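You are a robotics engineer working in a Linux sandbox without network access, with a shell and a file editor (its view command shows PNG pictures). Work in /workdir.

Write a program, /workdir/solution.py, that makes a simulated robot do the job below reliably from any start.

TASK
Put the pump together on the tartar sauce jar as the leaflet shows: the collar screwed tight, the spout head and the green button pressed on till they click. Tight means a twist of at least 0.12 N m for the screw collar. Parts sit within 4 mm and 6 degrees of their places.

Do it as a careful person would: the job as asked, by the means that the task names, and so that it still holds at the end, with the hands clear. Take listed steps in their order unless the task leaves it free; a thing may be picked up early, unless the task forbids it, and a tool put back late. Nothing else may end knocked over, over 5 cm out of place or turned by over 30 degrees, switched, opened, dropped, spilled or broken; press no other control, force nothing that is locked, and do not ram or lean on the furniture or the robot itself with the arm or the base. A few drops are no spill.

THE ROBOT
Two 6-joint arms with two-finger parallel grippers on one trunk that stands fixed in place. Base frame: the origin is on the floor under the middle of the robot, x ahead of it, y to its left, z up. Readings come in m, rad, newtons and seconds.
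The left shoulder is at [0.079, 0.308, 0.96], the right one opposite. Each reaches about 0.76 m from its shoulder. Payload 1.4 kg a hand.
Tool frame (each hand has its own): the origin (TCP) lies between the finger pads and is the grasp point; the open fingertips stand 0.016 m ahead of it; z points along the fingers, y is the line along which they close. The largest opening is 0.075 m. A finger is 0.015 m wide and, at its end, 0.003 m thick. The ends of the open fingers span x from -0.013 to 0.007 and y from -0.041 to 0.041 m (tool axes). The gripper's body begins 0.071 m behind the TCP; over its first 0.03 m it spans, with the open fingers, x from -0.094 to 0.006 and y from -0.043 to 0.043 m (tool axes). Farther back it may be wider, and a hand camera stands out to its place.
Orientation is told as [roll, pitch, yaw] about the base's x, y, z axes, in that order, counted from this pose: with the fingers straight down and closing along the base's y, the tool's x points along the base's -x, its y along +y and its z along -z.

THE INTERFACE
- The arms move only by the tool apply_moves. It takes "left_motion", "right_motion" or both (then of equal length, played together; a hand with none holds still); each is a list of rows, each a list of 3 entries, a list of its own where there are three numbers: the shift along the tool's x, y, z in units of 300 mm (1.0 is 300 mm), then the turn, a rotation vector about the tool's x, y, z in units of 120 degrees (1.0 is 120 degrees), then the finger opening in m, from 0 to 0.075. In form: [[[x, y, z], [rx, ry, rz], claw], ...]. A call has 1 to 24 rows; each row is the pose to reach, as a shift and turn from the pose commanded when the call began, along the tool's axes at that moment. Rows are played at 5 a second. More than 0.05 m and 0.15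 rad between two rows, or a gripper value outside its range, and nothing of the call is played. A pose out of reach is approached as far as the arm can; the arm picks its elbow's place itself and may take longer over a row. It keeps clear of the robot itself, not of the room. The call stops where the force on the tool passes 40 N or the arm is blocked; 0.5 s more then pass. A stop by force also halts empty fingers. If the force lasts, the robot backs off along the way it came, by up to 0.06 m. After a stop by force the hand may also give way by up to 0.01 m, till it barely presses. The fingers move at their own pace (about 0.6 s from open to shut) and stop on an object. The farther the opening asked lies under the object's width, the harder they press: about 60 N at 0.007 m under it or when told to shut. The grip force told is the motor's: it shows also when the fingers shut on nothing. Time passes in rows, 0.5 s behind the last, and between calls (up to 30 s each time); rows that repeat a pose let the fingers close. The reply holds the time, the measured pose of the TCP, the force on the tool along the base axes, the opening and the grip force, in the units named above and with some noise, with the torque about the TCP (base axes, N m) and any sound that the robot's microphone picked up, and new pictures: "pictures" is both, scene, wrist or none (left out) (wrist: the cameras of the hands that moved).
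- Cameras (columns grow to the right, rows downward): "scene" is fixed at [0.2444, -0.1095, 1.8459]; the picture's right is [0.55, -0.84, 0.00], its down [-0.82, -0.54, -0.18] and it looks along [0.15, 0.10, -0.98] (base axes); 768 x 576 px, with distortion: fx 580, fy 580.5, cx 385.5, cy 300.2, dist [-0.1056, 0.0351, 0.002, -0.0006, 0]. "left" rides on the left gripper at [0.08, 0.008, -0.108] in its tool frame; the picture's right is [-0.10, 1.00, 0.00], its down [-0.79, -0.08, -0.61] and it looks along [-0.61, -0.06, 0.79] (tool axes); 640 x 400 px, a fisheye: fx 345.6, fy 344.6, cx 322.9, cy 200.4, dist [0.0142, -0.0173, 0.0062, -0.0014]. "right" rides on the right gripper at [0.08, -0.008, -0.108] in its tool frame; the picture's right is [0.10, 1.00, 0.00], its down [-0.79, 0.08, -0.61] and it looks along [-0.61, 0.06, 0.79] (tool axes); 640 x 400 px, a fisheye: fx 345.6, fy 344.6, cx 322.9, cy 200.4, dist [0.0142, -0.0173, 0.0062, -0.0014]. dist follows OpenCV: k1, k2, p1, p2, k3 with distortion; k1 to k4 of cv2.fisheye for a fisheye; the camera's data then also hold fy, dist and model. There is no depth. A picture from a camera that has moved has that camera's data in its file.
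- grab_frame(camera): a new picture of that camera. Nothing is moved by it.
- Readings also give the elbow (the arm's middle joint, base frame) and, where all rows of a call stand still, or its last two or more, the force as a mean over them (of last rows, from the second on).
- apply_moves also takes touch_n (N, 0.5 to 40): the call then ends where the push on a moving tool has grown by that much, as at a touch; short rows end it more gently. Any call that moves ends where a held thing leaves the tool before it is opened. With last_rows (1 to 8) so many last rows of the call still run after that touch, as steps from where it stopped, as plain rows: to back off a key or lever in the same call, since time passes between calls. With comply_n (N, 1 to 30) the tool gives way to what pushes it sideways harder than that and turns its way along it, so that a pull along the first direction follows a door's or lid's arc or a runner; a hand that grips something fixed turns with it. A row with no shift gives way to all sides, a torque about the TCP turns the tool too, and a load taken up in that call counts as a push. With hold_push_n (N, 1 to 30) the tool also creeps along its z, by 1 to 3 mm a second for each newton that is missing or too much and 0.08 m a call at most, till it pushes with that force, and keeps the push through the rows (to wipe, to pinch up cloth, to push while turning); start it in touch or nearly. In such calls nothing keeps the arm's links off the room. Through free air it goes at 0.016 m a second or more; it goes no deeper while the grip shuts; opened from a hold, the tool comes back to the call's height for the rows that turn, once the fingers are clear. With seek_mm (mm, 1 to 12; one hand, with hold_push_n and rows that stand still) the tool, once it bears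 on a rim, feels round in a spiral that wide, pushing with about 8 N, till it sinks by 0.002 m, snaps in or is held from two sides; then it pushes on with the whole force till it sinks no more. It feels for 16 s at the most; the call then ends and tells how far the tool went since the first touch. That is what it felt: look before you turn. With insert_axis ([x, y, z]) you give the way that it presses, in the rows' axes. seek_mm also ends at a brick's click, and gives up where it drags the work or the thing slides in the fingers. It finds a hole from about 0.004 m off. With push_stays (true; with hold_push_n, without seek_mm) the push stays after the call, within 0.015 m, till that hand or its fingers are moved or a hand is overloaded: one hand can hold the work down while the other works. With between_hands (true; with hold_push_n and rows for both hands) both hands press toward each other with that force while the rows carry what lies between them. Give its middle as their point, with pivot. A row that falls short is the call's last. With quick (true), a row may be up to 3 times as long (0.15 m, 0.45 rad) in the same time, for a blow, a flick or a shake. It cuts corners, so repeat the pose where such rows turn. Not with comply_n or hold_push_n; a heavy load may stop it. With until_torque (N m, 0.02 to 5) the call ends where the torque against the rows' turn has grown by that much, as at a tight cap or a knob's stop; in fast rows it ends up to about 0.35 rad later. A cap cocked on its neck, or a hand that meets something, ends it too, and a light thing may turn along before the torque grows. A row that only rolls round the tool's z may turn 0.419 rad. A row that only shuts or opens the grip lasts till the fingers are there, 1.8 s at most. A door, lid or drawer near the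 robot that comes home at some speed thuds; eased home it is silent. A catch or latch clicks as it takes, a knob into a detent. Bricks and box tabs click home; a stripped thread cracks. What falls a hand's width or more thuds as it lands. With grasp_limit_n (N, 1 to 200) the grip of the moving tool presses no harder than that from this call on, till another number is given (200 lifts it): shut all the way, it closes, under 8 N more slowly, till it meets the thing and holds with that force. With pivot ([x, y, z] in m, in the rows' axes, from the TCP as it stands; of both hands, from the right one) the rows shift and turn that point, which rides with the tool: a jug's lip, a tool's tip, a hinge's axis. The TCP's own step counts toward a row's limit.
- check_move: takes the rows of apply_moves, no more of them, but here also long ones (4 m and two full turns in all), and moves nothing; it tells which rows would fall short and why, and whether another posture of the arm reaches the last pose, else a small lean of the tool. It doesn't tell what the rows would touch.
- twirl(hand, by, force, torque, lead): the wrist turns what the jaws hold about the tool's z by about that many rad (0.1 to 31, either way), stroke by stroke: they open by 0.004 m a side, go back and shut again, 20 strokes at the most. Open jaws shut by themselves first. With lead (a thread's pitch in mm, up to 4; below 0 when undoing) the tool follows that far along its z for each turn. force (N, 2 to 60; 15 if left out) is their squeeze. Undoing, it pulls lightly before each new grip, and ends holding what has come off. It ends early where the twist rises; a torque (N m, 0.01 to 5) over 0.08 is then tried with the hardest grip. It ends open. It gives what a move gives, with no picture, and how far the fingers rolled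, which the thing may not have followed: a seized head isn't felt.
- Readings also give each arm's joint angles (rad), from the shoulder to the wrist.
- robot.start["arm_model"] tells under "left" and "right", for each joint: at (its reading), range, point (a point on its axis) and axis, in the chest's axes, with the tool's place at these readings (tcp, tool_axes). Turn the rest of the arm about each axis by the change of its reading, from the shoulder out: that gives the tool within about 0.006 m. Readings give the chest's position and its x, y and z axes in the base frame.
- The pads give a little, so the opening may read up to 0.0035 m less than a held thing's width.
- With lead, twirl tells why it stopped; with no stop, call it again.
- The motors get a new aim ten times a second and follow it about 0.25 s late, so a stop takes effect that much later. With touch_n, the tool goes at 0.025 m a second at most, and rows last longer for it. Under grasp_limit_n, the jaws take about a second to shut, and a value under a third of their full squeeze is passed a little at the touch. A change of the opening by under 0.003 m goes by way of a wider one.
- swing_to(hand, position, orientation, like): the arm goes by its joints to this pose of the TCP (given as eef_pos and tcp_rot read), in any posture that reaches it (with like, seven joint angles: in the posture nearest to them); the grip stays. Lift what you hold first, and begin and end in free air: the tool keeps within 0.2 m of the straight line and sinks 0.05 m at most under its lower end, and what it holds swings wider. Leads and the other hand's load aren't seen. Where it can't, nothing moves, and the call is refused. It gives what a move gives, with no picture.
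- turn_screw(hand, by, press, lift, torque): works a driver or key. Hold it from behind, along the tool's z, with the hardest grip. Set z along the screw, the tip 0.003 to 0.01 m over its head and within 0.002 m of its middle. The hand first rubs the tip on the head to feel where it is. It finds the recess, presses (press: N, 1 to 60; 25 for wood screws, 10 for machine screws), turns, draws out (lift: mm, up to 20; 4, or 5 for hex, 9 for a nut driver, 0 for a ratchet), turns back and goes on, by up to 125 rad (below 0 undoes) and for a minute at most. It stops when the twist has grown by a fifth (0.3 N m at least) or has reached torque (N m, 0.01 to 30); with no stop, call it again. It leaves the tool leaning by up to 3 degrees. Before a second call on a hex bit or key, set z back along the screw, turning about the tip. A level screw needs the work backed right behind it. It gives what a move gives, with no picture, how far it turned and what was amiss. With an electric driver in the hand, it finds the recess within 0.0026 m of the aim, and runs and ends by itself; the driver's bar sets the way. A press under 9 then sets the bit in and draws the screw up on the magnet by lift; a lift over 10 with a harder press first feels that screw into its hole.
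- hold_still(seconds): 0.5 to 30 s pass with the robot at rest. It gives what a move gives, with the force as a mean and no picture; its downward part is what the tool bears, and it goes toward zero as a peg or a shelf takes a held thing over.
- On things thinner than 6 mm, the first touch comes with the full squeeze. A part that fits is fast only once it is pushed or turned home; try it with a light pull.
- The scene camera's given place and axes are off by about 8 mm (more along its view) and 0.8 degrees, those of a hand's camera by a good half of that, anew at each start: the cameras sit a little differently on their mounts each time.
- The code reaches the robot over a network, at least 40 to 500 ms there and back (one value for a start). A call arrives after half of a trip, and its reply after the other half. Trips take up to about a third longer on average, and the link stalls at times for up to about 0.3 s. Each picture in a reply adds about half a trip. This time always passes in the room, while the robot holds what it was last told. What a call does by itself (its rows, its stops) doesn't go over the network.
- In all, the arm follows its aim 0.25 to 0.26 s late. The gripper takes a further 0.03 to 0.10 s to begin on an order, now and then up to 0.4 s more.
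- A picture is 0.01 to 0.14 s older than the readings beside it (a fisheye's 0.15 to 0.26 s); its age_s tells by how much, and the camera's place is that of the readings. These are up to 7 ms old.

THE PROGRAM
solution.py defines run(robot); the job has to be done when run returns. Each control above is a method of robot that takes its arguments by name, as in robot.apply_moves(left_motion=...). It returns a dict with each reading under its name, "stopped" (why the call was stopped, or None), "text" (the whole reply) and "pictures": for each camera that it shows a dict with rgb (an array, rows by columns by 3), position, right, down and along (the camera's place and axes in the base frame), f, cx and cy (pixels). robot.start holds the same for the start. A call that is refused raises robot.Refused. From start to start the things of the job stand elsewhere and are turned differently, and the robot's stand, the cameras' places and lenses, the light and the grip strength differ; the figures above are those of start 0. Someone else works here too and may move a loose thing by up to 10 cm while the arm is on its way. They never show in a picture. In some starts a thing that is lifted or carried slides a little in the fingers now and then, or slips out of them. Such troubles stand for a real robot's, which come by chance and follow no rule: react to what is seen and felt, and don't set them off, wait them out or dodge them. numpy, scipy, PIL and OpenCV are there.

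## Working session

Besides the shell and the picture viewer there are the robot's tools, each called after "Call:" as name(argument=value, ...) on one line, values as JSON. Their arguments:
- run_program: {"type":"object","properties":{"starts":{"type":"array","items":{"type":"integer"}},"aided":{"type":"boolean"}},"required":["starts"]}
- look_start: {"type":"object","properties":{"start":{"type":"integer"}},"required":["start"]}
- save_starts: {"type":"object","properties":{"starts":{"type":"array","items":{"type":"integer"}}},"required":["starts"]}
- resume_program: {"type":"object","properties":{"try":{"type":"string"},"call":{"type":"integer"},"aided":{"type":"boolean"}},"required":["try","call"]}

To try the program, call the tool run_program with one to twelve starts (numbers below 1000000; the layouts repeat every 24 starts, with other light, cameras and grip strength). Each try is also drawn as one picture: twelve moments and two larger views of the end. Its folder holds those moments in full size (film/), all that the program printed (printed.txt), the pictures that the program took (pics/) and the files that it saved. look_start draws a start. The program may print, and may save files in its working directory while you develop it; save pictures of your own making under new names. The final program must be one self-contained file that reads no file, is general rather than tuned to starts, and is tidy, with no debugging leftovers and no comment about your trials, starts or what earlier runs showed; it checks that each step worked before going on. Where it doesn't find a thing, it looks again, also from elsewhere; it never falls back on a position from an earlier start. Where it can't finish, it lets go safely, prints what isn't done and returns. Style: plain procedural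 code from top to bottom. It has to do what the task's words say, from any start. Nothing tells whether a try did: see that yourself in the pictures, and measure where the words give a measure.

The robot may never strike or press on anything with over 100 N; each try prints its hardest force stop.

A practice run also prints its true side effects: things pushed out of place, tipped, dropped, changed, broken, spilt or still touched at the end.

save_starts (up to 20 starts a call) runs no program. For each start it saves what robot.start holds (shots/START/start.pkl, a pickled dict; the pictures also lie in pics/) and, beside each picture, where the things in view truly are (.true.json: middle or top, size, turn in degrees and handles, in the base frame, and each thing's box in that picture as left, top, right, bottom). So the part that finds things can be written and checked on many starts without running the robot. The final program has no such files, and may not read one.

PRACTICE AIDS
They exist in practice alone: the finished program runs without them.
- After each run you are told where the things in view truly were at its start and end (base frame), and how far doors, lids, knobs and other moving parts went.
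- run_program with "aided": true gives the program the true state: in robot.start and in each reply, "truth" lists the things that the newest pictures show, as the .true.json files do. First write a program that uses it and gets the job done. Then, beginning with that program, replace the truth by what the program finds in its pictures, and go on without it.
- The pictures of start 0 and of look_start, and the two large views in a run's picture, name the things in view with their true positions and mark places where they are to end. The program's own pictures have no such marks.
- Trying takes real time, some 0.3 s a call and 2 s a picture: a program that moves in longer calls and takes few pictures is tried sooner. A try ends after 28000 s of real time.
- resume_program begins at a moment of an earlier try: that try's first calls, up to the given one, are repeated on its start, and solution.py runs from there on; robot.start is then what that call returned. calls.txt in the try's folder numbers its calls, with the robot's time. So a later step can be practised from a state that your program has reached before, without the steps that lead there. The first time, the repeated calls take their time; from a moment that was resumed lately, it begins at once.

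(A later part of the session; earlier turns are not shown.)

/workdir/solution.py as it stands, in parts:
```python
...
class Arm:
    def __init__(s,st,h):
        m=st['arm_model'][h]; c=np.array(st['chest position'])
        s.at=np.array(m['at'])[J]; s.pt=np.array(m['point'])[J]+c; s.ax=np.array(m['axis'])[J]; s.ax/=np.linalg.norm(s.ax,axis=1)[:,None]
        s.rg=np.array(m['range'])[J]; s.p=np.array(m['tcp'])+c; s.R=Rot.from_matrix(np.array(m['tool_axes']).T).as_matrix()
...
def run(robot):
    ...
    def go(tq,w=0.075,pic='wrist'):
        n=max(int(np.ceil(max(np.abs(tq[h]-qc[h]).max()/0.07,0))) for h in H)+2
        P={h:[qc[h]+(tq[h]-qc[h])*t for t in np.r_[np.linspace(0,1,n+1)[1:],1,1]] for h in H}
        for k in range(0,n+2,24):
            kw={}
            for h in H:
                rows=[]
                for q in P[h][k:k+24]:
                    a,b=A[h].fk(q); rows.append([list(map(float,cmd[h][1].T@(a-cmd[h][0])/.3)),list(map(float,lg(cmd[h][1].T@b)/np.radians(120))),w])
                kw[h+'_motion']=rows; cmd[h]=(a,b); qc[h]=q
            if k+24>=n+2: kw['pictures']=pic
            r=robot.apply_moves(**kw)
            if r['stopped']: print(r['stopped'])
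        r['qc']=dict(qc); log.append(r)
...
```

```bash
mkdir -p /workdir/src && cd /workdir && cat > src/10_base.py <<'EOF'
"""Puts the sauce pump together on the jar, as the leaflet shows.

The arms first calibrate themselves on the grain of the table and find the parts. The jar is
drawn to where both arms work well, and each part is then gripped, lined up under both hand
cameras, set in and checked. Lengths are in m, angles in rad, poses are (position, axes).
"""
import cv2
import numpy as np
from scipy.ndimage import map_coordinates
from scipy.spatial.transform import Rotation

TABLE = 0.74
UP = np.array([0.0, 0.0, 1.0])
FINGERS_DOWN = np.diag([-1.0, 1.0, -1.0])
WIDE = 0.075


# ---------------------------------------------------------------- geometry

def turn(vector):
    """Rotation matrices of rotation vectors."""
    vector = np.asarray(vector, float)
    return Rotation.from_rotvec(vector.reshape(-1, 3)).as_matrix().reshape(vector.shape[:-1] + (3, 3))


def turn_vector(matrix):
    """Rotation vectors of rotation matrices."""
    return Rotation.from_matrix(matrix.reshape(-1, 3, 3)).as_rotvec().reshape(matrix.shape[:-1])


def apply(matrix, vector):
    return np.einsum("...ij,...j->...i", matrix, vector)


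def back(matrix):
    return np.swapaxes(matrix, -1, -2)


def norm(vector):
    return np.linalg.norm(vector, axis=-1)


def unit(vector):
    return vector / (norm(vector)[..., None] + 1e-12)


def wrap(angle, period=2 * np.pi):
    return (angle + period / 2) % period - period / 2


def heading(yaw):
    return np.stack([np.cos(yaw), np.sin(yaw), 0 * yaw], -1)


def tool_axes(yaw, tilt):
    """Fingers down, then leaned forward by tilt toward the heading yaw."""
    return turn(np.multiply.outer(yaw, UP)) @ turn(np.multiply.outer(tilt, [0, -1, 0])) @ FINGERS_DOWN


def pose_error(goal, pose):
    return np.concatenate([goal[0] - pose[0], turn_vector(goal[1] @ back(pose[1]))], -1)


def compose(outer, inner):
    return outer[0] + apply(outer[1], inner[0]), outer[1] @ inner[1]


def invert(pose):
    return -apply(back(pose[1]), pose[0]), back(pose[1])


def nudge(pose, change):
    return pose[0] + change[..., :3], turn(change[..., 3:]) @ pose[1]


EOF
cat > src/20_arm.py <<'EOF'
# ---------------------------------------------------------------- the arms

JOINTS = [0, 1, 3, 4, 5, 6]
# What parts the true tool from the one that is read: the tool's seat (shift, turn), the joints'
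# zeros, their sag under the arm's weight, their play, and the shift of the arm's foot.
ERROR_GUESS = np.array([0] * 12 + [0, -.01, -.02, -.04, -.04, 0] + [.0035, .0006, 0, .0006, .002, .002] + [0] * 3)
ERROR_SPREAD = np.array([.006] * 3 + [.04] * 3 + [.012, .02, .025, .03, .025, .01]
                        + [1e-5, .006, .015, .03, .03, 1e-5] + [.0005] * 6 + [.0015] * 3)
# How far each joint trails its command when it has turned down and up.
FRICTION_LAG = np.array([[-.007, -.018, -.015, -.016, -.012, -.011], [.006, .023, .010, .012, .013, .012]])


def new_arm(start, name):
    model, chest = start["arm_model"][name], np.array(start["chest position"])
    side = 1 if name == "left" else -1
    camera_axes = np.array([[-.0976 * side, .9952, 0], [-.787, -.0772 * side, -.6121], [-.6092, -.0597 * side, .7908]])
    arm = dict(name=name, side=side, zero=np.array(model["at"])[JOINTS], range=np.array(model["range"])[JOINTS],
               points=np.array(model["point"])[JOINTS] + chest, axes=unit(np.array(model["axis"])[JOINTS]),
               tool=(np.array(model["tcp"]) + chest, turn(turn_vector(np.array(model["tool_axes"]).T))),
               camera=(np.array([.08, .0085 * side, -.1083]), turn(turn_vector(camera_axes.T))),
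               errors=ERROR_GUESS.copy(), lag=FRICTION_LAG.copy(), opening=WIDE, held=None)
    arm["q"] = arm["aim"] = arm["goal"] = arm["zero"].copy()
    arm["play"] = np.zeros(6)
    return arm


def chain(arm, q):
    """The tool's pose as it is read at joint angles q, its Jacobian, and a point on each joint's axis."""
    q = np.asarray(q, float)
    turns = turn(arm["axes"] * (q - arm["zero"])[..., None])
    pose = np.zeros(q.shape[:-1] + (3,)), np.broadcast_to(np.eye(3), q.shape[:-1] + (3, 3))
    axes, points = [], []
    for j, (axis, point) in enumerate(zip(arm["axes"], arm["points"])):
        axes.append(pose[1] @ axis)
        points.append(pose[0] + pose[1] @ point)
        pose = compose(pose, (point - turns[..., j, :, :] @ point, turns[..., j, :, :]))
    pose, axes, points = compose(pose, arm["tool"]), np.stack(axes, -2), np.stack(points, -2)
    return pose, back(np.concatenate([np.cross(axes, pose[0][..., None, :] - points), axes], -1)), points


def weight_arms(arm, q):
    """Each joint's lever on the weight of the hand."""
    pose, jacobian, _ = chain(arm, q)
    lever = pose[1] @ [-.044, 0, -.12]
    return jacobian[..., 2, :] + jacobian[..., 3, :] * lever[..., 1:2] - jacobian[..., 4, :] * lever[..., 0:1]


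def true_pose(arm, q, play=0.0):
    errors = arm["errors"]
    bent = q + errors[6:12] + errors[12:18] * weight_arms(arm, q) - errors[18:24] * play
    position, axes = compose(chain(arm, bent)[0], (errors[:3], turn(errors[3:6])))
    return position + errors[24:], axes


def tool_pose(arm):
    return true_pose(arm, arm["q"], arm["play"])


def solve(arm, goal, q=None, read=False):
    """Joint angles that bring the tool truly (or as it is read) to goal, and whether they do."""
    if q is None:
        away = goal[0] - arm["points"][0]
        q = np.zeros(away.shape[:-1] + (6,)) + [0, .4, 1.7, .6, 1.57, 0]
        q[..., 0] = np.arctan2(away[..., 1], away[..., 0]) * arm["axes"][0, 2]
    weights = np.array([1, 1, 1, .2, .2, .2])
    for _ in range(30):
        pose, jacobian, _ = chain(arm, q)
        error = pose_error(goal, pose if read else true_pose(arm, q)) * weights
        jacobian = jacobian * weights[:, None]
        step = np.linalg.solve(back(jacobian) @ jacobian + 5e-5 * np.eye(6), apply(back(jacobian), error)[..., None])[..., 0]
        step *= .35 / np.maximum(np.abs(step).max(-1, keepdims=True), .35)
        last, q = q, np.clip(q + step, arm["range"][:, 0] + .05 * (not read), arm["range"][:, 1] - .05 * (not read))
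        if np.abs(q - last).max() < 1e-4:
            break
    return q, (norm(error) < 5e-4) & (q[..., 2] > .3)


def take_readings(world, reply):
    world["reply"] = reply
    for name, arm in world["arms"].items():
        axes = Rotation.from_euler("xyz", reply[name + "_tcp_rot"]).as_matrix() @ FINGERS_DOWN
        told = np.array(reply[name + "_joint angles"])[JOINTS]
        arm["q"] = solve(arm, (np.array(reply[name + "_eef_pos"]), axes), told, read=True)[0]
        arm["play"] = np.tanh((arm["aim"] - arm["q"]) / .005)
        arm["gap"] = reply[name + "_gripper_width"]
        arm["force"] = np.array(reply[name + "_force"])


def swing(world, arm, q):
    """Goes to q by an absolute command, after which the commanded pose is known again."""
    position, axes = chain(arm, q)[0]
    reply = world["robot"].swing_to(hand=arm["name"], position=position.tolist(),
                                    orientation=Rotation.from_matrix(axes @ FINGERS_DOWN).as_euler("xyz").tolist(),
                                    like=np.insert(q, 2, 0).tolist())
    arm["aim"], arm["goal"] = q.copy(), q.copy()
    take_readings(world, reply)


def command(world, aims, **options):
    """Plays rows of commanded joint angles, given by the arm's name. Returns the last reply."""
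    count = max(len(rows) for rows in aims.values())
    for first in range(0, count, 24):
        request = {key: value for key, value in options.items() if key != "pictures" or first + 24 >= count}
        for name, rows in aims.items():
            arm = world["arms"][name]
            rows = np.asarray(rows)[np.minimum(np.arange(first, min(first + 24, count)), len(rows) - 1)]
            shift, axes = compose(invert(chain(arm, arm["aim"])[0]), chain(arm, rows)[0])
            request[name + "_motion"] = [[s, t, arm["opening"]] for s, t in zip((shift / .3).tolist(), (turn_vector(axes) / np.radians(120)).tolist())]
            arm["aim"] = rows[-1]
        reply = world["robot"].apply_moves(**request)
        take_readings(world, reply)
        if reply["stopped"]:
            note("STOPPED", reply["stopped"])  #DBG
            break
    return reply


def lead(arm, path):
    """Commands that lead each joint along the path by as much as it trails."""
    aims, last, ahead = [], arm["q"], arm["aim"] - arm["q"]
    for q in path:
        moves = np.abs(q - last) > .0015
        ahead = np.where(moves, np.where(q > last, arm["lag"][1], arm["lag"][0]), ahead)
        last = np.where(moves, q, last)
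        aims.append(last + ahead)
    rows, last = [], arm["aim"]
    for aim in aims:
        error = pose_error(chain(arm, aim)[0], chain(arm, last)[0])
        parts = int(max(norm(error[:3]) / .046, norm(error[3:]) / .14)) + 1
        rows += list(np.linspace(last, aim, parts + 1)[1:])
        last = aim
    return rows


def follow(world, paths, free=True, **options):
    """Takes the named arms along paths of joint angles; in free air it learns how far they trail."""
    before = {name: world["arms"][name]["q"] for name in paths}
    reply = command(world, {name: lead(world["arms"][name], path) for name, path in paths.items()}, **options)
    for name, path in paths.items():
        arm = world["arms"][name]
        arm["goal"] = np.array(path[-1])
        if free and not reply["stopped"]:
            trail, moved = arm["aim"] - arm["q"], np.abs(arm["q"] - before[name]) > .008
            for way in (0, 1):
                seen = moved & ((trail > 0) == way) & (np.abs(trail) > .002) & (np.abs(trail) < .05)
                arm["lag"][way] += np.where(seen, .6 * (trail - arm["lag"][way]), 0)
    return reply


def joint_line(arm, start, end, pace=1.0):
    """Rows from start to end, straight in the joints, that begin and end gently."""
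    poses = chain(arm, np.linspace(start, end, 9))[0]
    steps = pose_error((poses[0][1:], poses[1][1:]), (poses[0][:-1], poses[1][:-1]))
    count = int(8 * max(norm(steps[:, :3]).max() / .036, norm(steps[:, 3:]).max() / .11) / pace) + 1
    speed = np.minimum(np.minimum(np.arange(count + 1) + .5, np.arange(count + 1)[::-1] + .5), 1)
    return list(start + (np.cumsum(speed) / speed.sum())[:, None] * (end - start))


EOF
cat > src/30_cam.py <<'EOF'
# ---------------------------------------------------------------- cameras and calibration

# A finger's outline in the tool's axes, with y counted outward from its pad.
FINGER_OUTLINE = np.array([[-32.7, .9, -15], [-6.5, 0, 15.3], [5.2, 0, 16], [6.2, 2.4, 16], [6, 7.4, -11], [6.2, 20, -42]]) / 1000
FINGER_BLOCKS = np.array([[[x, y, z] for z, rear, thick in levels for x in (rear, 6.5) for y in (0, thick)]
                          for levels in ([(16, -7, 2.5), (-11, -31, 7.5)], [(-11, -31, 7.5), (-50, -62, 24)],
                                         [(-50, -62, 24), (-70, -94, 25)])]) / 1000
PALM_BLOCK = np.array([[x, y, z] for x in (-94, 8) for y in (-46, 46) for z in (-62, -125)]) / 1000
GRAIN_STEP = 0.0012
GRAIN_X, GRAIN_Y = np.arange(.26, .95, GRAIN_STEP), np.arange(-.66, .66, GRAIN_STEP)


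def project(view, points, pose=None):
    """Pixels of points in the base frame, or in the frame that the camera's pose is given in."""
    position, axes = pose or view["pose"]
    local, k = (points - position) @ axes, view["dist"]
    if view["model"] == "fisheye":
        radius = np.hypot(local[..., 0], local[..., 1]) + 1e-12
        angle = np.arctan2(radius, local[..., 2])
        square = np.minimum(angle * angle, 2.2)
        scale = angle * (1 + square * (k[0] + square * (k[1] + square * (k[2] + square * k[3])))) / radius
        x, y = local[..., 0] * scale, local[..., 1] * scale
    else:
        depth = np.maximum(local[..., 2], 1e-3)
        a, b = local[..., 0] / depth, local[..., 1] / depth
        square = np.minimum(a * a + b * b, 2)
        scale = 1 + square * (k[0] + square * (k[1] + square * k[4]))
        x = a * scale + 2 * k[2] * a * b + k[3] * (square + 2 * a * a)
        y = b * scale + 2 * k[3] * a * b + k[2] * (square + 2 * b * b)
    return np.stack([view["f"] * x + view["cx"], view["fy"] * y + view["cy"]], -1)


def sight_lines(view, pixels):
    """Directions of pixels in the base frame."""
    matrix = np.array([[view["f"], 0, view["cx"]], [0, view["fy"], view["cy"]], [0, 0, 1]])
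    undo = cv2.fisheye.undistortPoints if view["model"] == "fisheye" else cv2.undistortPoints
    flat = undo(np.asarray(pixels, float).reshape(-1, 1, 2), matrix, np.array(view["dist"], float)).reshape(-1, 2)
    return unit(np.c_[flat, np.ones(len(flat))]) @ view["pose"][1].T


def on_level(view, pixels, height):
    lines = sight_lines(view, pixels)
    return view["pose"][0] + lines * ((height - view["pose"][0][2]) / np.minimum(lines[:, 2], -1e-3))[:, None]


def sample(image, pixels):
    """The image's values at pixels, and zero outside of it."""
    flat = np.asarray(pixels, np.float32).reshape(-1, 2)
    padded = np.resize(flat, (len(flat) // 1000 + 1, 1000, 2))
    values = cv2.remap(image, padded, None, cv2.INTER_LINEAR)
    return values.reshape((-1,) + image.shape[2:])[:len(flat)].reshape(np.shape(pixels)[:-1] + image.shape[2:])


def paint_block(mask, view, corners, pose=None):
    """Fills in where a convex block shows in the picture."""
    shares = np.linspace(0, 1, 5)[:, None, None, None]
    pixels = project(view, (corners[:, None] * shares + corners[None] * (1 - shares)).reshape(-1, 3), pose)
    cv2.fillConvexPoly(mask, cv2.convexHull(np.round(np.clip(pixels, -3000, 3000)).astype(np.int32)), 1)


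def hand_blocks(gap):
    return [(block + [0, gap / 2, 0]) * [1, side, 1] for block in FINGER_BLOCKS for side in (-1, 1)] + [PALM_BLOCK]


def fit_fingers(arm, views):
    """Finds where the camera truly sits on the hand from the outline of the open fingers."""
    image = np.log(np.median([view["rgb"].mean(-1) for view in views], axis=0) + 15)
    points, along = [], []
    for side in (-1, 1):
        outline = (FINGER_OUTLINE + [0, views[0]["gap"] / 2, 0]) * [1, side, 1]
        for first, second, count in zip(outline, outline[1:], (10, 4, 2, 8, 8)):
            points += list(np.linspace(first, second, count + 2)[1:-1])
            along += [(second - first) * side] * count
    points, along, spread = np.array(points), np.array(along), np.array([.004] * 3 + [.005] * 3)
    change = np.zeros(6)
    for reach in (30, 20, 12, 6, 3, 2, 2):
        pose = nudge(arm["camera"], change)
        pixels = project(views[0], points, pose)
        normals = unit(project(views[0], points + along * .01, pose) - pixels)[:, ::-1] * [1, -1]
        offsets = np.arange(-reach - 1, reach + 1.01, .25)
        across = pixels[:, None] + offsets[:, None] * normals[:, None]
        values = map_coordinates(image, [across[..., 1], across[..., 0]], order=1, mode="nearest")
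        rise, offsets = values[:, 6:] - values[:, :-6], offsets[3:-3]
        peak = np.maximum(rise - rise.max(1, keepdims=True) / 2, 0) * (np.abs(offsets - offsets[rise.argmax(1), None]) < 2)
        found = (peak * offsets).sum(1) / (peak.sum(1) + 1e-9)
        slopes = np.array([((project(views[0], points, nudge(pose, 1e-4 * e)) - pixels) * normals).sum(1) for e in np.eye(6)]).T / 1e-4
        step = np.zeros(6)
        for _ in range(6):
            weights = (rise.max(1) > .2) / (.1 + (found - slopes @ step) ** 2 / max(reach / 2, 1))
            step = np.linalg.solve(slopes.T * weights @ slopes + np.diag(spread ** -2), slopes.T * weights @ found - change / spread ** 2)
        change += step
    note("fingers", arm["name"], change * 1e3, "px", np.median(np.abs(found)))  #DBG
    arm["camera"] = nudge(arm["camera"], change)


def new_view(world, name, picture):
    view = dict(picture, name=name)
    if name == "scene":
        axes = np.array([picture["right"], picture["down"], picture["along"]]).T
        view["pose"] = view["given"] = np.array(picture["position"]), turn(turn_vector(axes))
    else:
        arm = world["arms"][name]
        view.update(q=arm["q"], play=arm["play"], gap=arm["gap"])
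    view["arms"] = {key: (arm["q"], arm["gap"]) for key, arm in world["arms"].items()}
    view["aim"] = world["arms"].get(name, {}).get("aim")  #DBG
    view["t"] = world["reply"]["t"]  #DBG
    return view


def expected_pose(world, view):
    if view["name"] == "scene":
        return view["given"]
    arm = world["arms"][view["name"]]
    return compose(true_pose(arm, view["q"], view["play"]), arm["camera"])


def mask_robot(world, view):
    """Notes in the view which pixels the robot itself doesn't cover."""
    covered = np.zeros(view["rgb"].shape[:2], np.uint8)
    box = np.array([[x, y, z] for x in (-1, 1) for y in (-1, 1) for z in (-1, 1)])
    for name, (q, gap) in view["arms"].items():
        arm = world["arms"][name]
        if name == view["name"]:
            for block in hand_blocks(gap):
                paint_block(covered, view, block, arm["camera"])
            continue
        position, axes = true_pose(arm, q)
        stalk = np.vstack([box * .012 + [0, 0, -.135], box * .02 + arm["camera"][0] + [.008, 0, -.012]])
        blocks = [position + block @ axes.T for block in hand_blocks(gap) + [stalk]]
        joints = [*chain(arm, q)[2][1:4], position + axes @ [-.044, 0, -.15]]
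        blocks += [np.vstack([first + box * .05, second + box * .05]) for first, second in zip(joints, joints[1:])]
        for block in blocks:
            if (((block - view["pose"][0]) @ view["pose"][1])[:, 2] > .01).all():
                paint_block(covered, view, block)
    view["clear"] = 1 - cv2.dilate(covered, np.ones((5, 5), np.uint8))


def find_grain(view):
    """Marks in the wood's grain, taken from the picture as if seen from straight above."""
    grid = np.stack(np.broadcast_arrays(GRAIN_X[:, None], GRAIN_Y[None], TABLE), -1).astype(np.float32)
    pixels = project(view, grid, tuple(part.astype(np.float32) for part in view["pose"])).astype(np.float32)
    blur = GRAIN_STEP * view["f"] / (view["pose"][0][2] - TABLE) / 4
    colours = cv2.remap(cv2.GaussianBlur(view["rgb"].astype(np.float32), (0, 0), blur), pixels, None, cv2.INTER_LINEAR)
    wood = (colours[..., 0] - colours[..., 2] > .15 * colours[..., 0]) & (colours[..., 0] > 50) & (colours[..., 0] < 254)
    wood &= cv2.remap(view["clear"], pixels, None, cv2.INTER_NEAREST) > 0
    wood &= norm(grid[..., :2] - view["pose"][0][:2]) < 2.6 * (view["pose"][0][2] - TABLE)
    wood = cv2.erode(wood.astype(np.uint8), np.ones((7, 7), np.uint8))
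    view["marks"], view["looks"] = np.zeros((0, 3)), np.zeros((0, 128), np.float32)
    left, top, width, height = cv2.boundingRect(wood)
    if min(width, height) < 30:
        return
    wood, grey = wood[top:top + height, left:left + width], np.log(colours[top:top + height, left:left + width].sum(-1) + 10)
    mean = cv2.blur(grey * wood, (31, 31)) / (cv2.blur(wood.astype(np.float32), (31, 31)) + 1e-6)
    grain = np.clip(128 + (grey - mean) * wood * 1500, 0, 255).astype(np.uint8)
    sift = cv2.SIFT_create(1200, contrastThreshold=0.02, enable_precise_upscale=True)
    marks = {mark.pt: mark for mark in sift.detect(grain, cv2.erode(wood, np.ones((7, 7), np.uint8)))}
    for mark in marks.values():
        mark.angle = 0
    if len(marks) > 10:
        marks, looks = sift.compute(grain, list(marks.values()))
        places = np.array([[GRAIN_X[top] + m.pt[1] * GRAIN_STEP, GRAIN_Y[left] + m.pt[0] * GRAIN_STEP, TABLE] for m in marks])
        view["marks"], view["looks"] = unit(places - view["pose"][0]) @ view["pose"][1], unit(looks).astype(np.float32)


def ground(view, which=slice(None)):
    """Where the view's marks lie on the table, how that follows the camera's pose, and how surely."""
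    position, axes = view["pose"]
    lines = view["marks"][which] @ axes.T
    reach = lines * ((TABLE - position[2]) / lines[:, 2])[:, None]
    flatten = (np.eye(3) - lines[:, :, None] / lines[:, 2, None, None] * UP)[:, :2]
    slopes = np.concatenate([flatten, flatten @ back(np.cross(np.eye(3), reach[:, None]))], -1)
    return (position + reach)[:, :2], slopes, np.maximum(norm(reach) / view["f"] / np.sqrt(-lines[:, 2]), GRAIN_STEP) * .7


def match_grain(view, places, looks, reach):
    """Indices of the view's marks and of the given ones that are the same spots of the table."""
    own, none = ground(view)[0], np.zeros(0, int)
    if min(len(own), len(places)) < 12:
        return none, none
    near = (np.abs(own[:, :1] - places[:, 0]) < reach) & (np.abs(own[:, 1:] - places[:, 1]) < reach)
    alike = np.where(near, view["looks"] @ looks.T, 0)
    best = alike.argmax(1)
    first = np.flatnonzero((alike.max(1) > .86) & (alike.argmax(0)[best] == np.arange(len(own))))
    if len(first) < 12:
        return none, none
    fits = cv2.findHomography(own[first] * 1000, places[best[first]] * 1000, cv2.RANSAC, 1.5)[1]
    if fits is None or fits.sum() < max(12, .15 * len(first)):
        return none, none
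    first = first[fits[:, 0] > 0]
    return first, best[first]


def error_slopes(arm, view):
    """How the camera's pose follows each of the arm's errors."""
    (position, axes), jacobian, _ = chain(arm, view["q"])
    seat = np.kron(np.eye(2), axes)
    slopes = np.hstack([seat, jacobian, jacobian * weight_arms(arm, view["q"]), -jacobian * view["play"], np.eye(6)[:, :3]])
    slopes[:3] += np.cross(slopes[3:].T, axes @ arm["camera"][0]).T
    return slopes


def register(world, views, reach):
    """Places the views by the table's grain, and refines the errors of the arms with them."""
    for view in views:
        view["pose"] = expected_pose(world, view)
        mask_robot(world, view)
        find_grain(view)
    ties = []
    for i, view in enumerate(views):
        ties.append((i, None, *match_grain(view, world["marks"], world["looks"], reach * (4 if view["name"] == "scene" else 1))))
        if not len(world["marks"]):
            ties += [(i, k, *match_grain(view, ground(views[k])[0], views[k]["looks"], reach)) for k in range(i)]
    ties = [tie for tie in ties if len(tie[2])]
    arms, size, first = list(world["arms"].values()), len(ERROR_GUESS), 6 * len(views)
    known = np.concatenate([arm["errors"] for arm in arms])
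    for slack in (20, 10, 5, 2, 1, 1, 1)[0 if reach > .02 else 2:]:
        matrix, pull = np.zeros((first + 2 * size,) * 2), np.zeros(first + 2 * size)

        def add(columns, slopes, misses, weights):
            matrix[np.ix_(columns, columns)] += slopes.T * weights @ slopes
            pull[columns] += slopes.T * weights @ misses

        for i, k, own, other in ties:
            places, slopes, spread = ground(views[i], own)
            columns = np.arange(6) + 6 * i
            if k is None:
                misses = world["marks"][other] - places
            else:
                other_places, other_slopes, other_spread = ground(views[k], other)
                misses, spread = other_places - places, np.hypot(spread, other_spread)
                slopes, columns = np.concatenate([slopes, -other_slopes], -1), np.r_[columns, np.arange(6) + 6 * k]
            weights = min(1, 60 / len(own)) / (spread ** 2 + (norm(misses) / slack) ** 2)
            add(columns, slopes.reshape(-1, len(columns)), misses.ravel(), np.repeat(weights, 2))
        for i, view in enumerate(views):
            misses, columns = pose_error(expected_pose(world, view), view["pose"]), np.arange(6) + 6 * i
            if view["name"] == "scene":
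                add(columns, np.eye(6), misses, np.array([.012] * 3 + [.012] * 3) ** -2)
                continue
            index = list(world["arms"]).index(view["name"])
            add(np.r_[columns, first + index * size + np.arange(size)], np.hstack([np.eye(6), -error_slopes(arms[index], view)]),
                misses, np.array([.0005] * 3 + [.002] * 3) ** -2)
        matrix[first:, first:] += world["sureness"]
        pull[first:] += world["sureness"] @ (known - np.concatenate([arm["errors"] for arm in arms]))
        step = np.linalg.solve(matrix, pull)
        for i, view in enumerate(views):
            view["pose"] = nudge(view["pose"], step[6 * i:6 * i + 6])
        for index, arm in enumerate(arms):
            arm["errors"] = arm["errors"] + step[first + index * size:first + (index + 1) * size]
    world["sureness"] = np.linalg.inv(np.linalg.inv(matrix)[first:, first:])
    for i, view in enumerate(views):
        view["ties"] = sum(len(tie[2]) for tie in ties if i in tie[:2])
        mask_robot(world, view)
    if not len(world["marks"]) and ties:
        places = np.vstack([(ground(views[i], own)[0] + ground(views[k], other)[0]) / 2 for i, k, own, other in ties])
        looks = np.vstack([views[i]["looks"][own] + views[k]["looks"][other] for i, k, own, other in ties])
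        kept = np.unique(np.round(places / .003), axis=0, return_index=True)[1]
        world["marks"], world["looks"] = places[kept], unit(looks[kept]).astype(np.float32)


# Poses for the first look round, for the left arm: the TCP, yaw, tilt, sideways lean, opening.
LOOKOUTS = [(.30, .42, 1.00, .10, .05, .00, WIDE), (.45, .44, .97, -.15, .10, .20, 0), (.27, .33, .95, .35, -.30, -.10, 0),
            (.36, .40, .96, -.70, .15, -.20, WIDE), (.52, .30, .96, .10, .25, .00, WIDE), (.31, .15, .95, -.60, -.25, .15, 0),
            (.45, .15, .97, -1.0, .10, -.15, 0), (.54, .15, .99, -.45, .45, .10, 0)]


def look_round(world):
    """Takes both cameras over the table and calibrates the arms by what they see."""
    views, count = [], len(LOOKOUTS)
    for step in range(count):
        paths = {}
        for name, arm in world["arms"].items():
            x, y, z, yaw, tilt, lean, arm["opening"] = LOOKOUTS[step if arm["side"] > 0 else count - 1 - step]
            axes = turn([lean * arm["side"], 0, 0]) @ tool_axes(yaw * arm["side"], tilt)
            q = solve(arm, (np.array([x, y * arm["side"], z]), axes))[0]
            paths[name] = joint_line(arm, arm["q"], q) + [q] * 2
        pictures = follow(world, paths, pictures="wrist")["pictures"]
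        views += [new_view(world, name, pictures[name]) for name in paths]
    for name, arm in world["arms"].items():
        fit_fingers(arm, [view for view in views if view["name"] == name and view["gap"] > WIDE - .001])
    register(world, views, .08)
    return views


def new_world(robot):
    world = dict(robot=robot, arms={name: new_arm(robot.start, name) for name in ("left", "right")},
                 sureness=np.diag(np.tile(ERROR_SPREAD, 2) ** -2), marks=np.zeros((0, 2)), looks=np.zeros((0, 128), np.float32))
    take_readings(world, robot.start)
    return world


EOF
cat > dev/dbg.py <<'EOF'
import time as _time, pickle as _pickle, os as _os
np.set_printoptions(suppress=True, precision=2, linewidth=200)
_LOG = None
def note(*a):
    global _LOG
    if _os.environ.get("NOTE_STDOUT"):
        print(*[round(float(x), 4) if isinstance(x, (float, np.floating)) else x for x in a]); return
    if _LOG is None: _LOG = open("notes.txt", "a")
    print(*[round(float(x), 4) if isinstance(x, (float, np.floating)) else x for x in a], file=_LOG, flush=True)
def dump(name, thing):
    _pickle.dump(thing, open(name + ".pkl", "wb"))
def bare(world):
    return {k: v for k, v in world.items() if k not in ("robot", "reply")}
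EOF
cat > dev/t_survey.py <<'EOF'
def run(robot):
    world = new_world(robot)
    for arm in world["arms"].values():
        p, R = arm["tool"]
        swing(world, arm, solve(arm, (np.array([.3, .42 * arm["side"], 1.0]), tool_axes(0., .1)))[0])
    t = _time.process_time()
    views = look_round(world)
    note("cpu", _time.process_time() - t, [v["ties"] for v in views], len(world["marks"]))
    for v in views: note(v["name"], pose_error(expected_pose(world, v), v["pose"]) * 1e3)
    for a in world["arms"].values(): note(a["errors"] * 1e3, a["lag"] * 1e3)
    paths = {n: joint_line(a, a["q"], solve(a, (np.array([.2, .5 * a["side"], 1.0]), tool_axes(0.3 * a["side"], .1)))[0]) for n, a in world["arms"].items()}
    r = follow(world, paths, pictures="scene")
    v = new_view(world, "scene", r["pictures"]["scene"]); register(world, [v], .01); note("scene", v["ties"], pose_error(v["given"], v["pose"]) * 1e3)
    dump("survey", (bare(world), views + [v], r.get("truth"), {k: x for k, x in robot.start.items() if k != "pictures"}))
EOF
cat > dev/build.sh <<'EOF'
#!/bin/bash
# usage: build.sh [test file]   (dev build: core + debug helpers + optional test main)
cd /workdir; cat src/*.py dev/dbg.py > dev/core.py; cat dev/core.py "$@" > solution.py; python3 -m py_compile solution.py
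EOF
chmod +x dev/build.sh; dev/build.sh dev/t_survey.py; cd dev; python3 -c "
from core import *
import pickle
st=pickle.load(open('../shots/1/start.pkl','rb'))
a=new_arm(st,'left')
for x,y,z,yaw,tilt,lean,w in LOOKOUTS:
    print(solve(a,(np.array([x,y,z]),turn([lean,0,0])@tool_axes(yaw,tilt))))
for s in range(24):
    st=pickle.load(open(f'../shots/{s}/start.pkl','rb')); print(np.round(st['left_eef_pos']+st['right_eef_pos'],2),end=' ')
"
```

```text
(array([-0.42,  0.1 ,  1.63,  1.36,  1.56, -0.32]), np.True_)
(array([-0.24,  0.59,  1.09,  1.31,  1.73, -0.41]), np.True_)
(array([-0.25,  0.24,  1.78,  1.44,  1.45,  0.07]), np.True_)
(array([-0.37,  0.25,  1.6 ,  1.28,  1.25, -1.06]), np.True_)
(array([-0.  ,  0.72,  0.89,  1.27,  1.6 ,  0.1 ]), np.True_)
(array([0.6 , 0.56, 1.33, 1.49, 1.69, 0.04]), np.False_)
(array([ 0.35,  0.61,  1.04,  1.35,  1.37, -0.63]), np.True_)
(array([ 0.33,  0.78,  0.69,  1.24,  1.6 , -0.15]), np.True_)
[ 0.29  0.41  0.97  0.22 -0.5   1.  ] [ 0.27  0.07  0.98  0.28 -0.18  1.02] [ 0.26  0.47  1.    0.3  -0.13  0.98] [ 0.23  0.5   0.97  0.29 -0.43  0.97] [ 0.33  0.21  0.98  0.28 -0.43  1.  ] [ 0.36  0.22  0.97  0.28 -0.44  0.97] [ 0.3   0.39  0.97  0.31 -0.25  1.03] [ 0.27  0.45  0.97  0.3  -0.14  0.98] [ 0.29  0.42  0.99  0.31 -0.24  1.  ] [ 0.32  0.23  0.98  0.29 -0.43  0.97] [ 0.33  0.22  0.98  0.32 -0.1   0.98] [ 0.31  0.12  1.    0.27 -0.46  0.97] [ 0.32  0.23  0.97  0.29 -0.41  0.97] [ 0.32  0.1   0.98  0.3  -0.15  0.98] [ 0.27  0.02  0.98  0.28 -0.27  0.98] [ 0.27  0.45  1.01  0.25 -0.47  1.01] [ 0.31  0.11  0.97  0.3  -0.15  0.97] [ 0.28  0.43  0.97  0.33 -0.21  0.98] [ 0.3   0.14  1.03  0.31 -0.11  0.98] [ 0.3   0.15  0.97  0.27 -0.45  0.97] [ 0.3   0.15  1.02  0.29 -0.16  0.97] [ 0.3   0.15  1.01  0.3  -0.13  1.02] [ 0.27  0.07  1.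    0.33 -0.22  0.97] [ 0.29  0.41  0.97  0.3  -0.26  1.  ] 
```

```bash
cd /workdir && ls && ls src dev && cat dev/build.sh && cat src/10_base.py && cat src/20_arm.py
```

```text
__pycache__
dev
pics
runs
shots
solution.py
src
start0
dev:
build.sh
cam.py
core.py
dbg.py
explore1.py
explore2.py
explore3.py
fingers.py
fingers2.py
fitcal.py
kin.py
sfm.py
sheet.py
t_survey.py

src:
10_base.py
20_arm.py
30_cam.py
#!/bin/bash
# usage: build.sh [test file]   (dev build: core + debug helpers + optional test main)
cd /workdir; cat src/*.py dev/dbg.py > dev/core.py; cat dev/core.py "$@" > solution.py; python3 -m py_compile solution.py
"""Puts the sauce pump together on the jar, as the leaflet shows.

The arms first calibrate themselves on the grain of the table and find the parts. The jar is
drawn to where both arms work well, and each part is then gripped, lined up under both hand
cameras, set in and checked. Lengths are in m, angles in rad, poses are (position, axes).
"""
import cv2
import numpy as np
from scipy.ndimage import map_coordinates
from scipy.spatial.transform import Rotation

TABLE = 0.74
UP = np.array([0.0, 0.0, 1.0])
FINGERS_DOWN = np.diag([-1.0, 1.0, -1.0])
WIDE = 0.075


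# ---------------------------------------------------------------- geometry

def turn(vector):
    """Rotation matrices of rotation vectors."""
    vector = np.asarray(vector, float)
    return Rotation.from_rotvec(vector.reshape(-1, 3)).as_matrix().reshape(vector.shape[:-1] + (3, 3))


def turn_vector(matrix):
    """Rotation vectors of rotation matrices."""
    return Rotation.from_matrix(matrix.reshape(-1, 3, 3)).as_rotvec().reshape(matrix.shape[:-1])


def apply(matrix, vector):
    return np.einsum("...ij,...j->...i", matrix, vector)


def back(matrix):
    return np.swapaxes(matrix, -1, -2)


def norm(vector):
    return np.linalg.norm(vector, axis=-1)


def unit(vector):
    return vector / (norm(vector)[..., None] + 1e-12)


def wrap(angle, period=2 * np.pi):
    return (angle + period / 2) % period - period / 2


def heading(yaw):
    return np.stack([np.cos(yaw), np.sin(yaw), 0 * yaw], -1)


def tool_axes(yaw, tilt):
    """Fingers down, then leaned forward by tilt toward the heading yaw."""
    return turn(np.multiply.outer(yaw, UP)) @ turn(np.multiply.outer(tilt, [0, -1, 0])) @ FINGERS_DOWN


def pose_error(goal, pose):
    return np.concatenate([goal[0] - pose[0], turn_vector(goal[1] @ back(pose[1]))], -1)


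def compose(outer, inner):
    return outer[0] + apply(outer[1], inner[0]), outer[1] @ inner[1]


def invert(pose):
    return -apply(back(pose[1]), pose[0]), back(pose[1])


def nudge(pose, change):
    return pose[0] + change[..., :3], turn(change[..., 3:]) @ pose[1]


# ---------------------------------------------------------------- the arms

JOINTS = [0, 1, 3, 4, 5, 6]
# What parts the true tool from the one that is read: the tool's seat (shift, turn), the joints'
# zeros, their sag under the arm's weight, their play, and the shift of the arm's foot.
ERROR_GUESS = np.array([0] * 12 + [0, -.01, -.02, -.04, -.04, 0] + [.0035, .0006, 0, .0006, .002, .002] + [0] * 3)
ERROR_SPREAD = np.array([.006] * 3 + [.04] * 3 + [.012, .02, .025, .03, .025, .01]
                        + [1e-5, .006, .015, .03, .03, 1e-5] + [.0005] * 6 + [.0015] * 3)
# How far each joint trails its command when it has turned down and up.
FRICTION_LAG = np.array([[-.007, -.018, -.015, -.016, -.012, -.011], [.006, .023, .010, .012, .013, .012]])


def new_arm(start, name):
    model, chest = start["arm_model"][name], np.array(start["chest position"])
    side = 1 if name == "left" else -1
    camera_axes = np.array([[-.0976 * side, .9952, 0], [-.787, -.0772 * side, -.6121], [-.6092, -.0597 * side, .7908]])
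    arm = dict(name=name, side=side, zero=np.array(model["at"])[JOINTS], range=np.array(model["range"])[JOINTS],
               points=np.array(model["point"])[JOINTS] + chest, axes=unit(np.array(model["axis"])[JOINTS]),
               tool=(np.array(model["tcp"]) + chest, turn(turn_vector(np.array(model["tool_axes"]).T))),
               camera=(np.array([.08, .0085 * side, -.1083]), turn(turn_vector(camera_axes.T))),
               errors=ERROR_GUESS.copy(), lag=FRICTION_LAG.copy(), opening=WIDE, held=None)
    arm["q"] = arm["aim"] = arm["goal"] = arm["zero"].copy()
    arm["play"] = np.zeros(6)
    return arm


def chain(arm, q):
    """The tool's pose as it is read at joint angles q, its Jacobian, and a point on each joint's axis."""
    q = np.asarray(q, float)
    turns = turn(arm["axes"] * (q - arm["zero"])[..., None])
    pose = np.zeros(q.shape[:-1] + (3,)), np.broadcast_to(np.eye(3), q.shape[:-1] + (3, 3))
    axes, points = [], []
    for j, (axis, point) in enumerate(zip(arm["axes"], arm["points"])):
        axes.append(pose[1] @ axis)
        points.append(pose[0] + pose[1] @ point)
        pose = compose(pose, (point - turns[..., j, :, :] @ point, turns[..., j, :, :]))
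    pose, axes, points = compose(pose, arm["tool"]), np.stack(axes, -2), np.stack(points, -2)
    return pose, back(np.concatenate([np.cross(axes, pose[0][..., None, :] - points), axes], -1)), points


def weight_arms(arm, q):
    """Each joint's lever on the weight of the hand."""
    pose, jacobian, _ = chain(arm, q)
    lever = pose[1] @ [-.044, 0, -.12]
    return jacobian[..., 2, :] + jacobian[..., 3, :] * lever[..., 1:2] - jacobian[..., 4, :] * lever[..., 0:1]


def true_pose(arm, q, play=0.0):
    errors = arm["errors"]
    bent = q + errors[6:12] + errors[12:18] * weight_arms(arm, q) - errors[18:24] * play
    position, axes = compose(chain(arm, bent)[0], (errors[:3], turn(errors[3:6])))
    return position + errors[24:], axes


def tool_pose(arm):
    return true_pose(arm, arm["q"], arm["play"])


def solve(arm, goal, q=None, read=False):
    """Joint angles that bring the tool truly (or as it is read) to goal, and whether they do."""
    if q is None:
        away = goal[0] - arm["points"][0]
        q = np.zeros(away.shape[:-1] + (6,)) + [0, .4, 1.7, .6, 1.57, 0]
        q[..., 0] = np.arctan2(away[..., 1], away[..., 0]) * arm["axes"][0, 2]
    weights = np.array([1, 1, 1, .2, .2, .2])
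    for _ in range(30):
        pose, jacobian, _ = chain(arm, q)
        error = pose_error(goal, pose if read else true_pose(arm, q)) * weights
        jacobian = jacobian * weights[:, None]
        step = np.linalg.solve(back(jacobian) @ jacobian + 5e-5 * np.eye(6), apply(back(jacobian), error)[..., None])[..., 0]
        step *= .35 / np.maximum(np.abs(step).max(-1, keepdims=True), .35)
        last, q = q, np.clip(q + step, arm["range"][:, 0] + .05 * (not read), arm["range"][:, 1] - .05 * (not read))
        if np.abs(q - last).max() < 1e-4:
            break
    return q, (norm(error) < 5e-4) & (q[..., 2] > .3)


def take_readings(world, reply):
    world["reply"] = reply
    for name, arm in world["arms"].items():
        axes = Rotation.from_euler("xyz", reply[name + "_tcp_rot"]).as_matrix() @ FINGERS_DOWN
        told = np.array(reply[name + "_joint angles"])[JOINTS]
        arm["q"] = solve(arm, (np.array(reply[name + "_eef_pos"]), axes), told, read=True)[0]
        arm["play"] = np.tanh((arm["aim"] - arm["q"]) / .005)
        arm["gap"] = reply[name + "_gripper_width"]
        arm["force"] = np.array(reply[name + "_force"])


def swing(world, arm, q):
    """Goes to q by an absolute command, after which the commanded pose is known again."""
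    position, axes = chain(arm, q)[0]
    reply = world["robot"].swing_to(hand=arm["name"], position=position.tolist(),
                                    orientation=Rotation.from_matrix(axes @ FINGERS_DOWN).as_euler("xyz").tolist(),
                                    like=np.insert(q, 2, 0).tolist())
    arm["aim"], arm["goal"] = q.copy(), q.copy()
    take_readings(world, reply)


def command(world, aims, **options):
    """Plays rows of commanded joint angles, given by the arm's name. Returns the last reply."""
    count = max(len(rows) for rows in aims.values())
    for first in range(0, count, 24):
        request = {key: value for key, value in options.items() if key != "pictures" or first + 24 >= count}
        for name, rows in aims.items():
            arm = world["arms"][name]
            rows = np.asarray(rows)[np.minimum(np.arange(first, min(first + 24, count)), len(rows) - 1)]
            shift, axes = compose(invert(chain(arm, arm["aim"])[0]), chain(arm, rows)[0])
            request[name + "_motion"] = [[s, t, arm["opening"]] for s, t in zip((shift / .3).tolist(), (turn_vector(axes) / np.radians(120)).tolist())]
            arm["aim"] = rows[-1]
        reply = world["robot"].apply_moves(**request)
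        take_readings(world, reply)
        if reply["stopped"]:
            note("STOPPED", reply["stopped"])  #DBG
            break
    return reply


def lead(arm, path):
    """Commands that lead each joint along the path by as much as it trails."""
    aims, last, ahead = [], arm["q"], arm["aim"] - arm["q"]
    for q in path:
        moves = np.abs(q - last) > .0015
        ahead = np.where(moves, np.where(q > last, arm["lag"][1], arm["lag"][0]), ahead)
        last = np.where(moves, q, last)
        aims.append(last + ahead)
    rows, last = [], arm["aim"]
    for aim in aims:
        error = pose_error(chain(arm, aim)[0], chain(arm, last)[0])
        parts = int(max(norm(error[:3]) / .046, norm(error[3:]) / .14)) + 1
        rows += list(np.linspace(last, aim, parts + 1)[1:])
        last = aim
    return rows


def follow(world, paths, free=True, **options):
    """Takes the named arms along paths of joint angles; in free air it learns how far they trail."""
    before = {name: world["arms"][name]["q"] for name in paths}
    reply = command(world, {name: lead(world["arms"][name], path) for name, path in paths.items()}, **options)
    for name, path in paths.items():
        arm = world["arms"][name]
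        arm["goal"] = np.array(path[-1])
        if free and not reply["stopped"]:
            trail, moved = arm["aim"] - arm["q"], np.abs(arm["q"] - before[name]) > .008
            for way in (0, 1):
                seen = moved & ((trail > 0) == way) & (np.abs(trail) > .002) & (np.abs(trail) < .05)
                arm["lag"][way] += np.where(seen, .6 * (trail - arm["lag"][way]), 0)
    return reply


def joint_line(arm, start, end, pace=1.0):
    """Rows from start to end, straight in the joints, that begin and end gently."""
    poses = chain(arm, np.linspace(start, end, 9))[0]
    steps = pose_error((poses[0][1:], poses[1][1:]), (poses[0][:-1], poses[1][:-1]))
    count = int(8 * max(norm(steps[:, :3]).max() / .036, norm(steps[:, 3:]).max() / .11) / pace) + 1
    speed = np.minimum(np.minimum(np.arange(count + 1) + .5, np.arange(count + 1)[::-1] + .5), 1)
    return list(start + (np.cumsum(speed) / speed.sum())[:, None] * (end - start))
```

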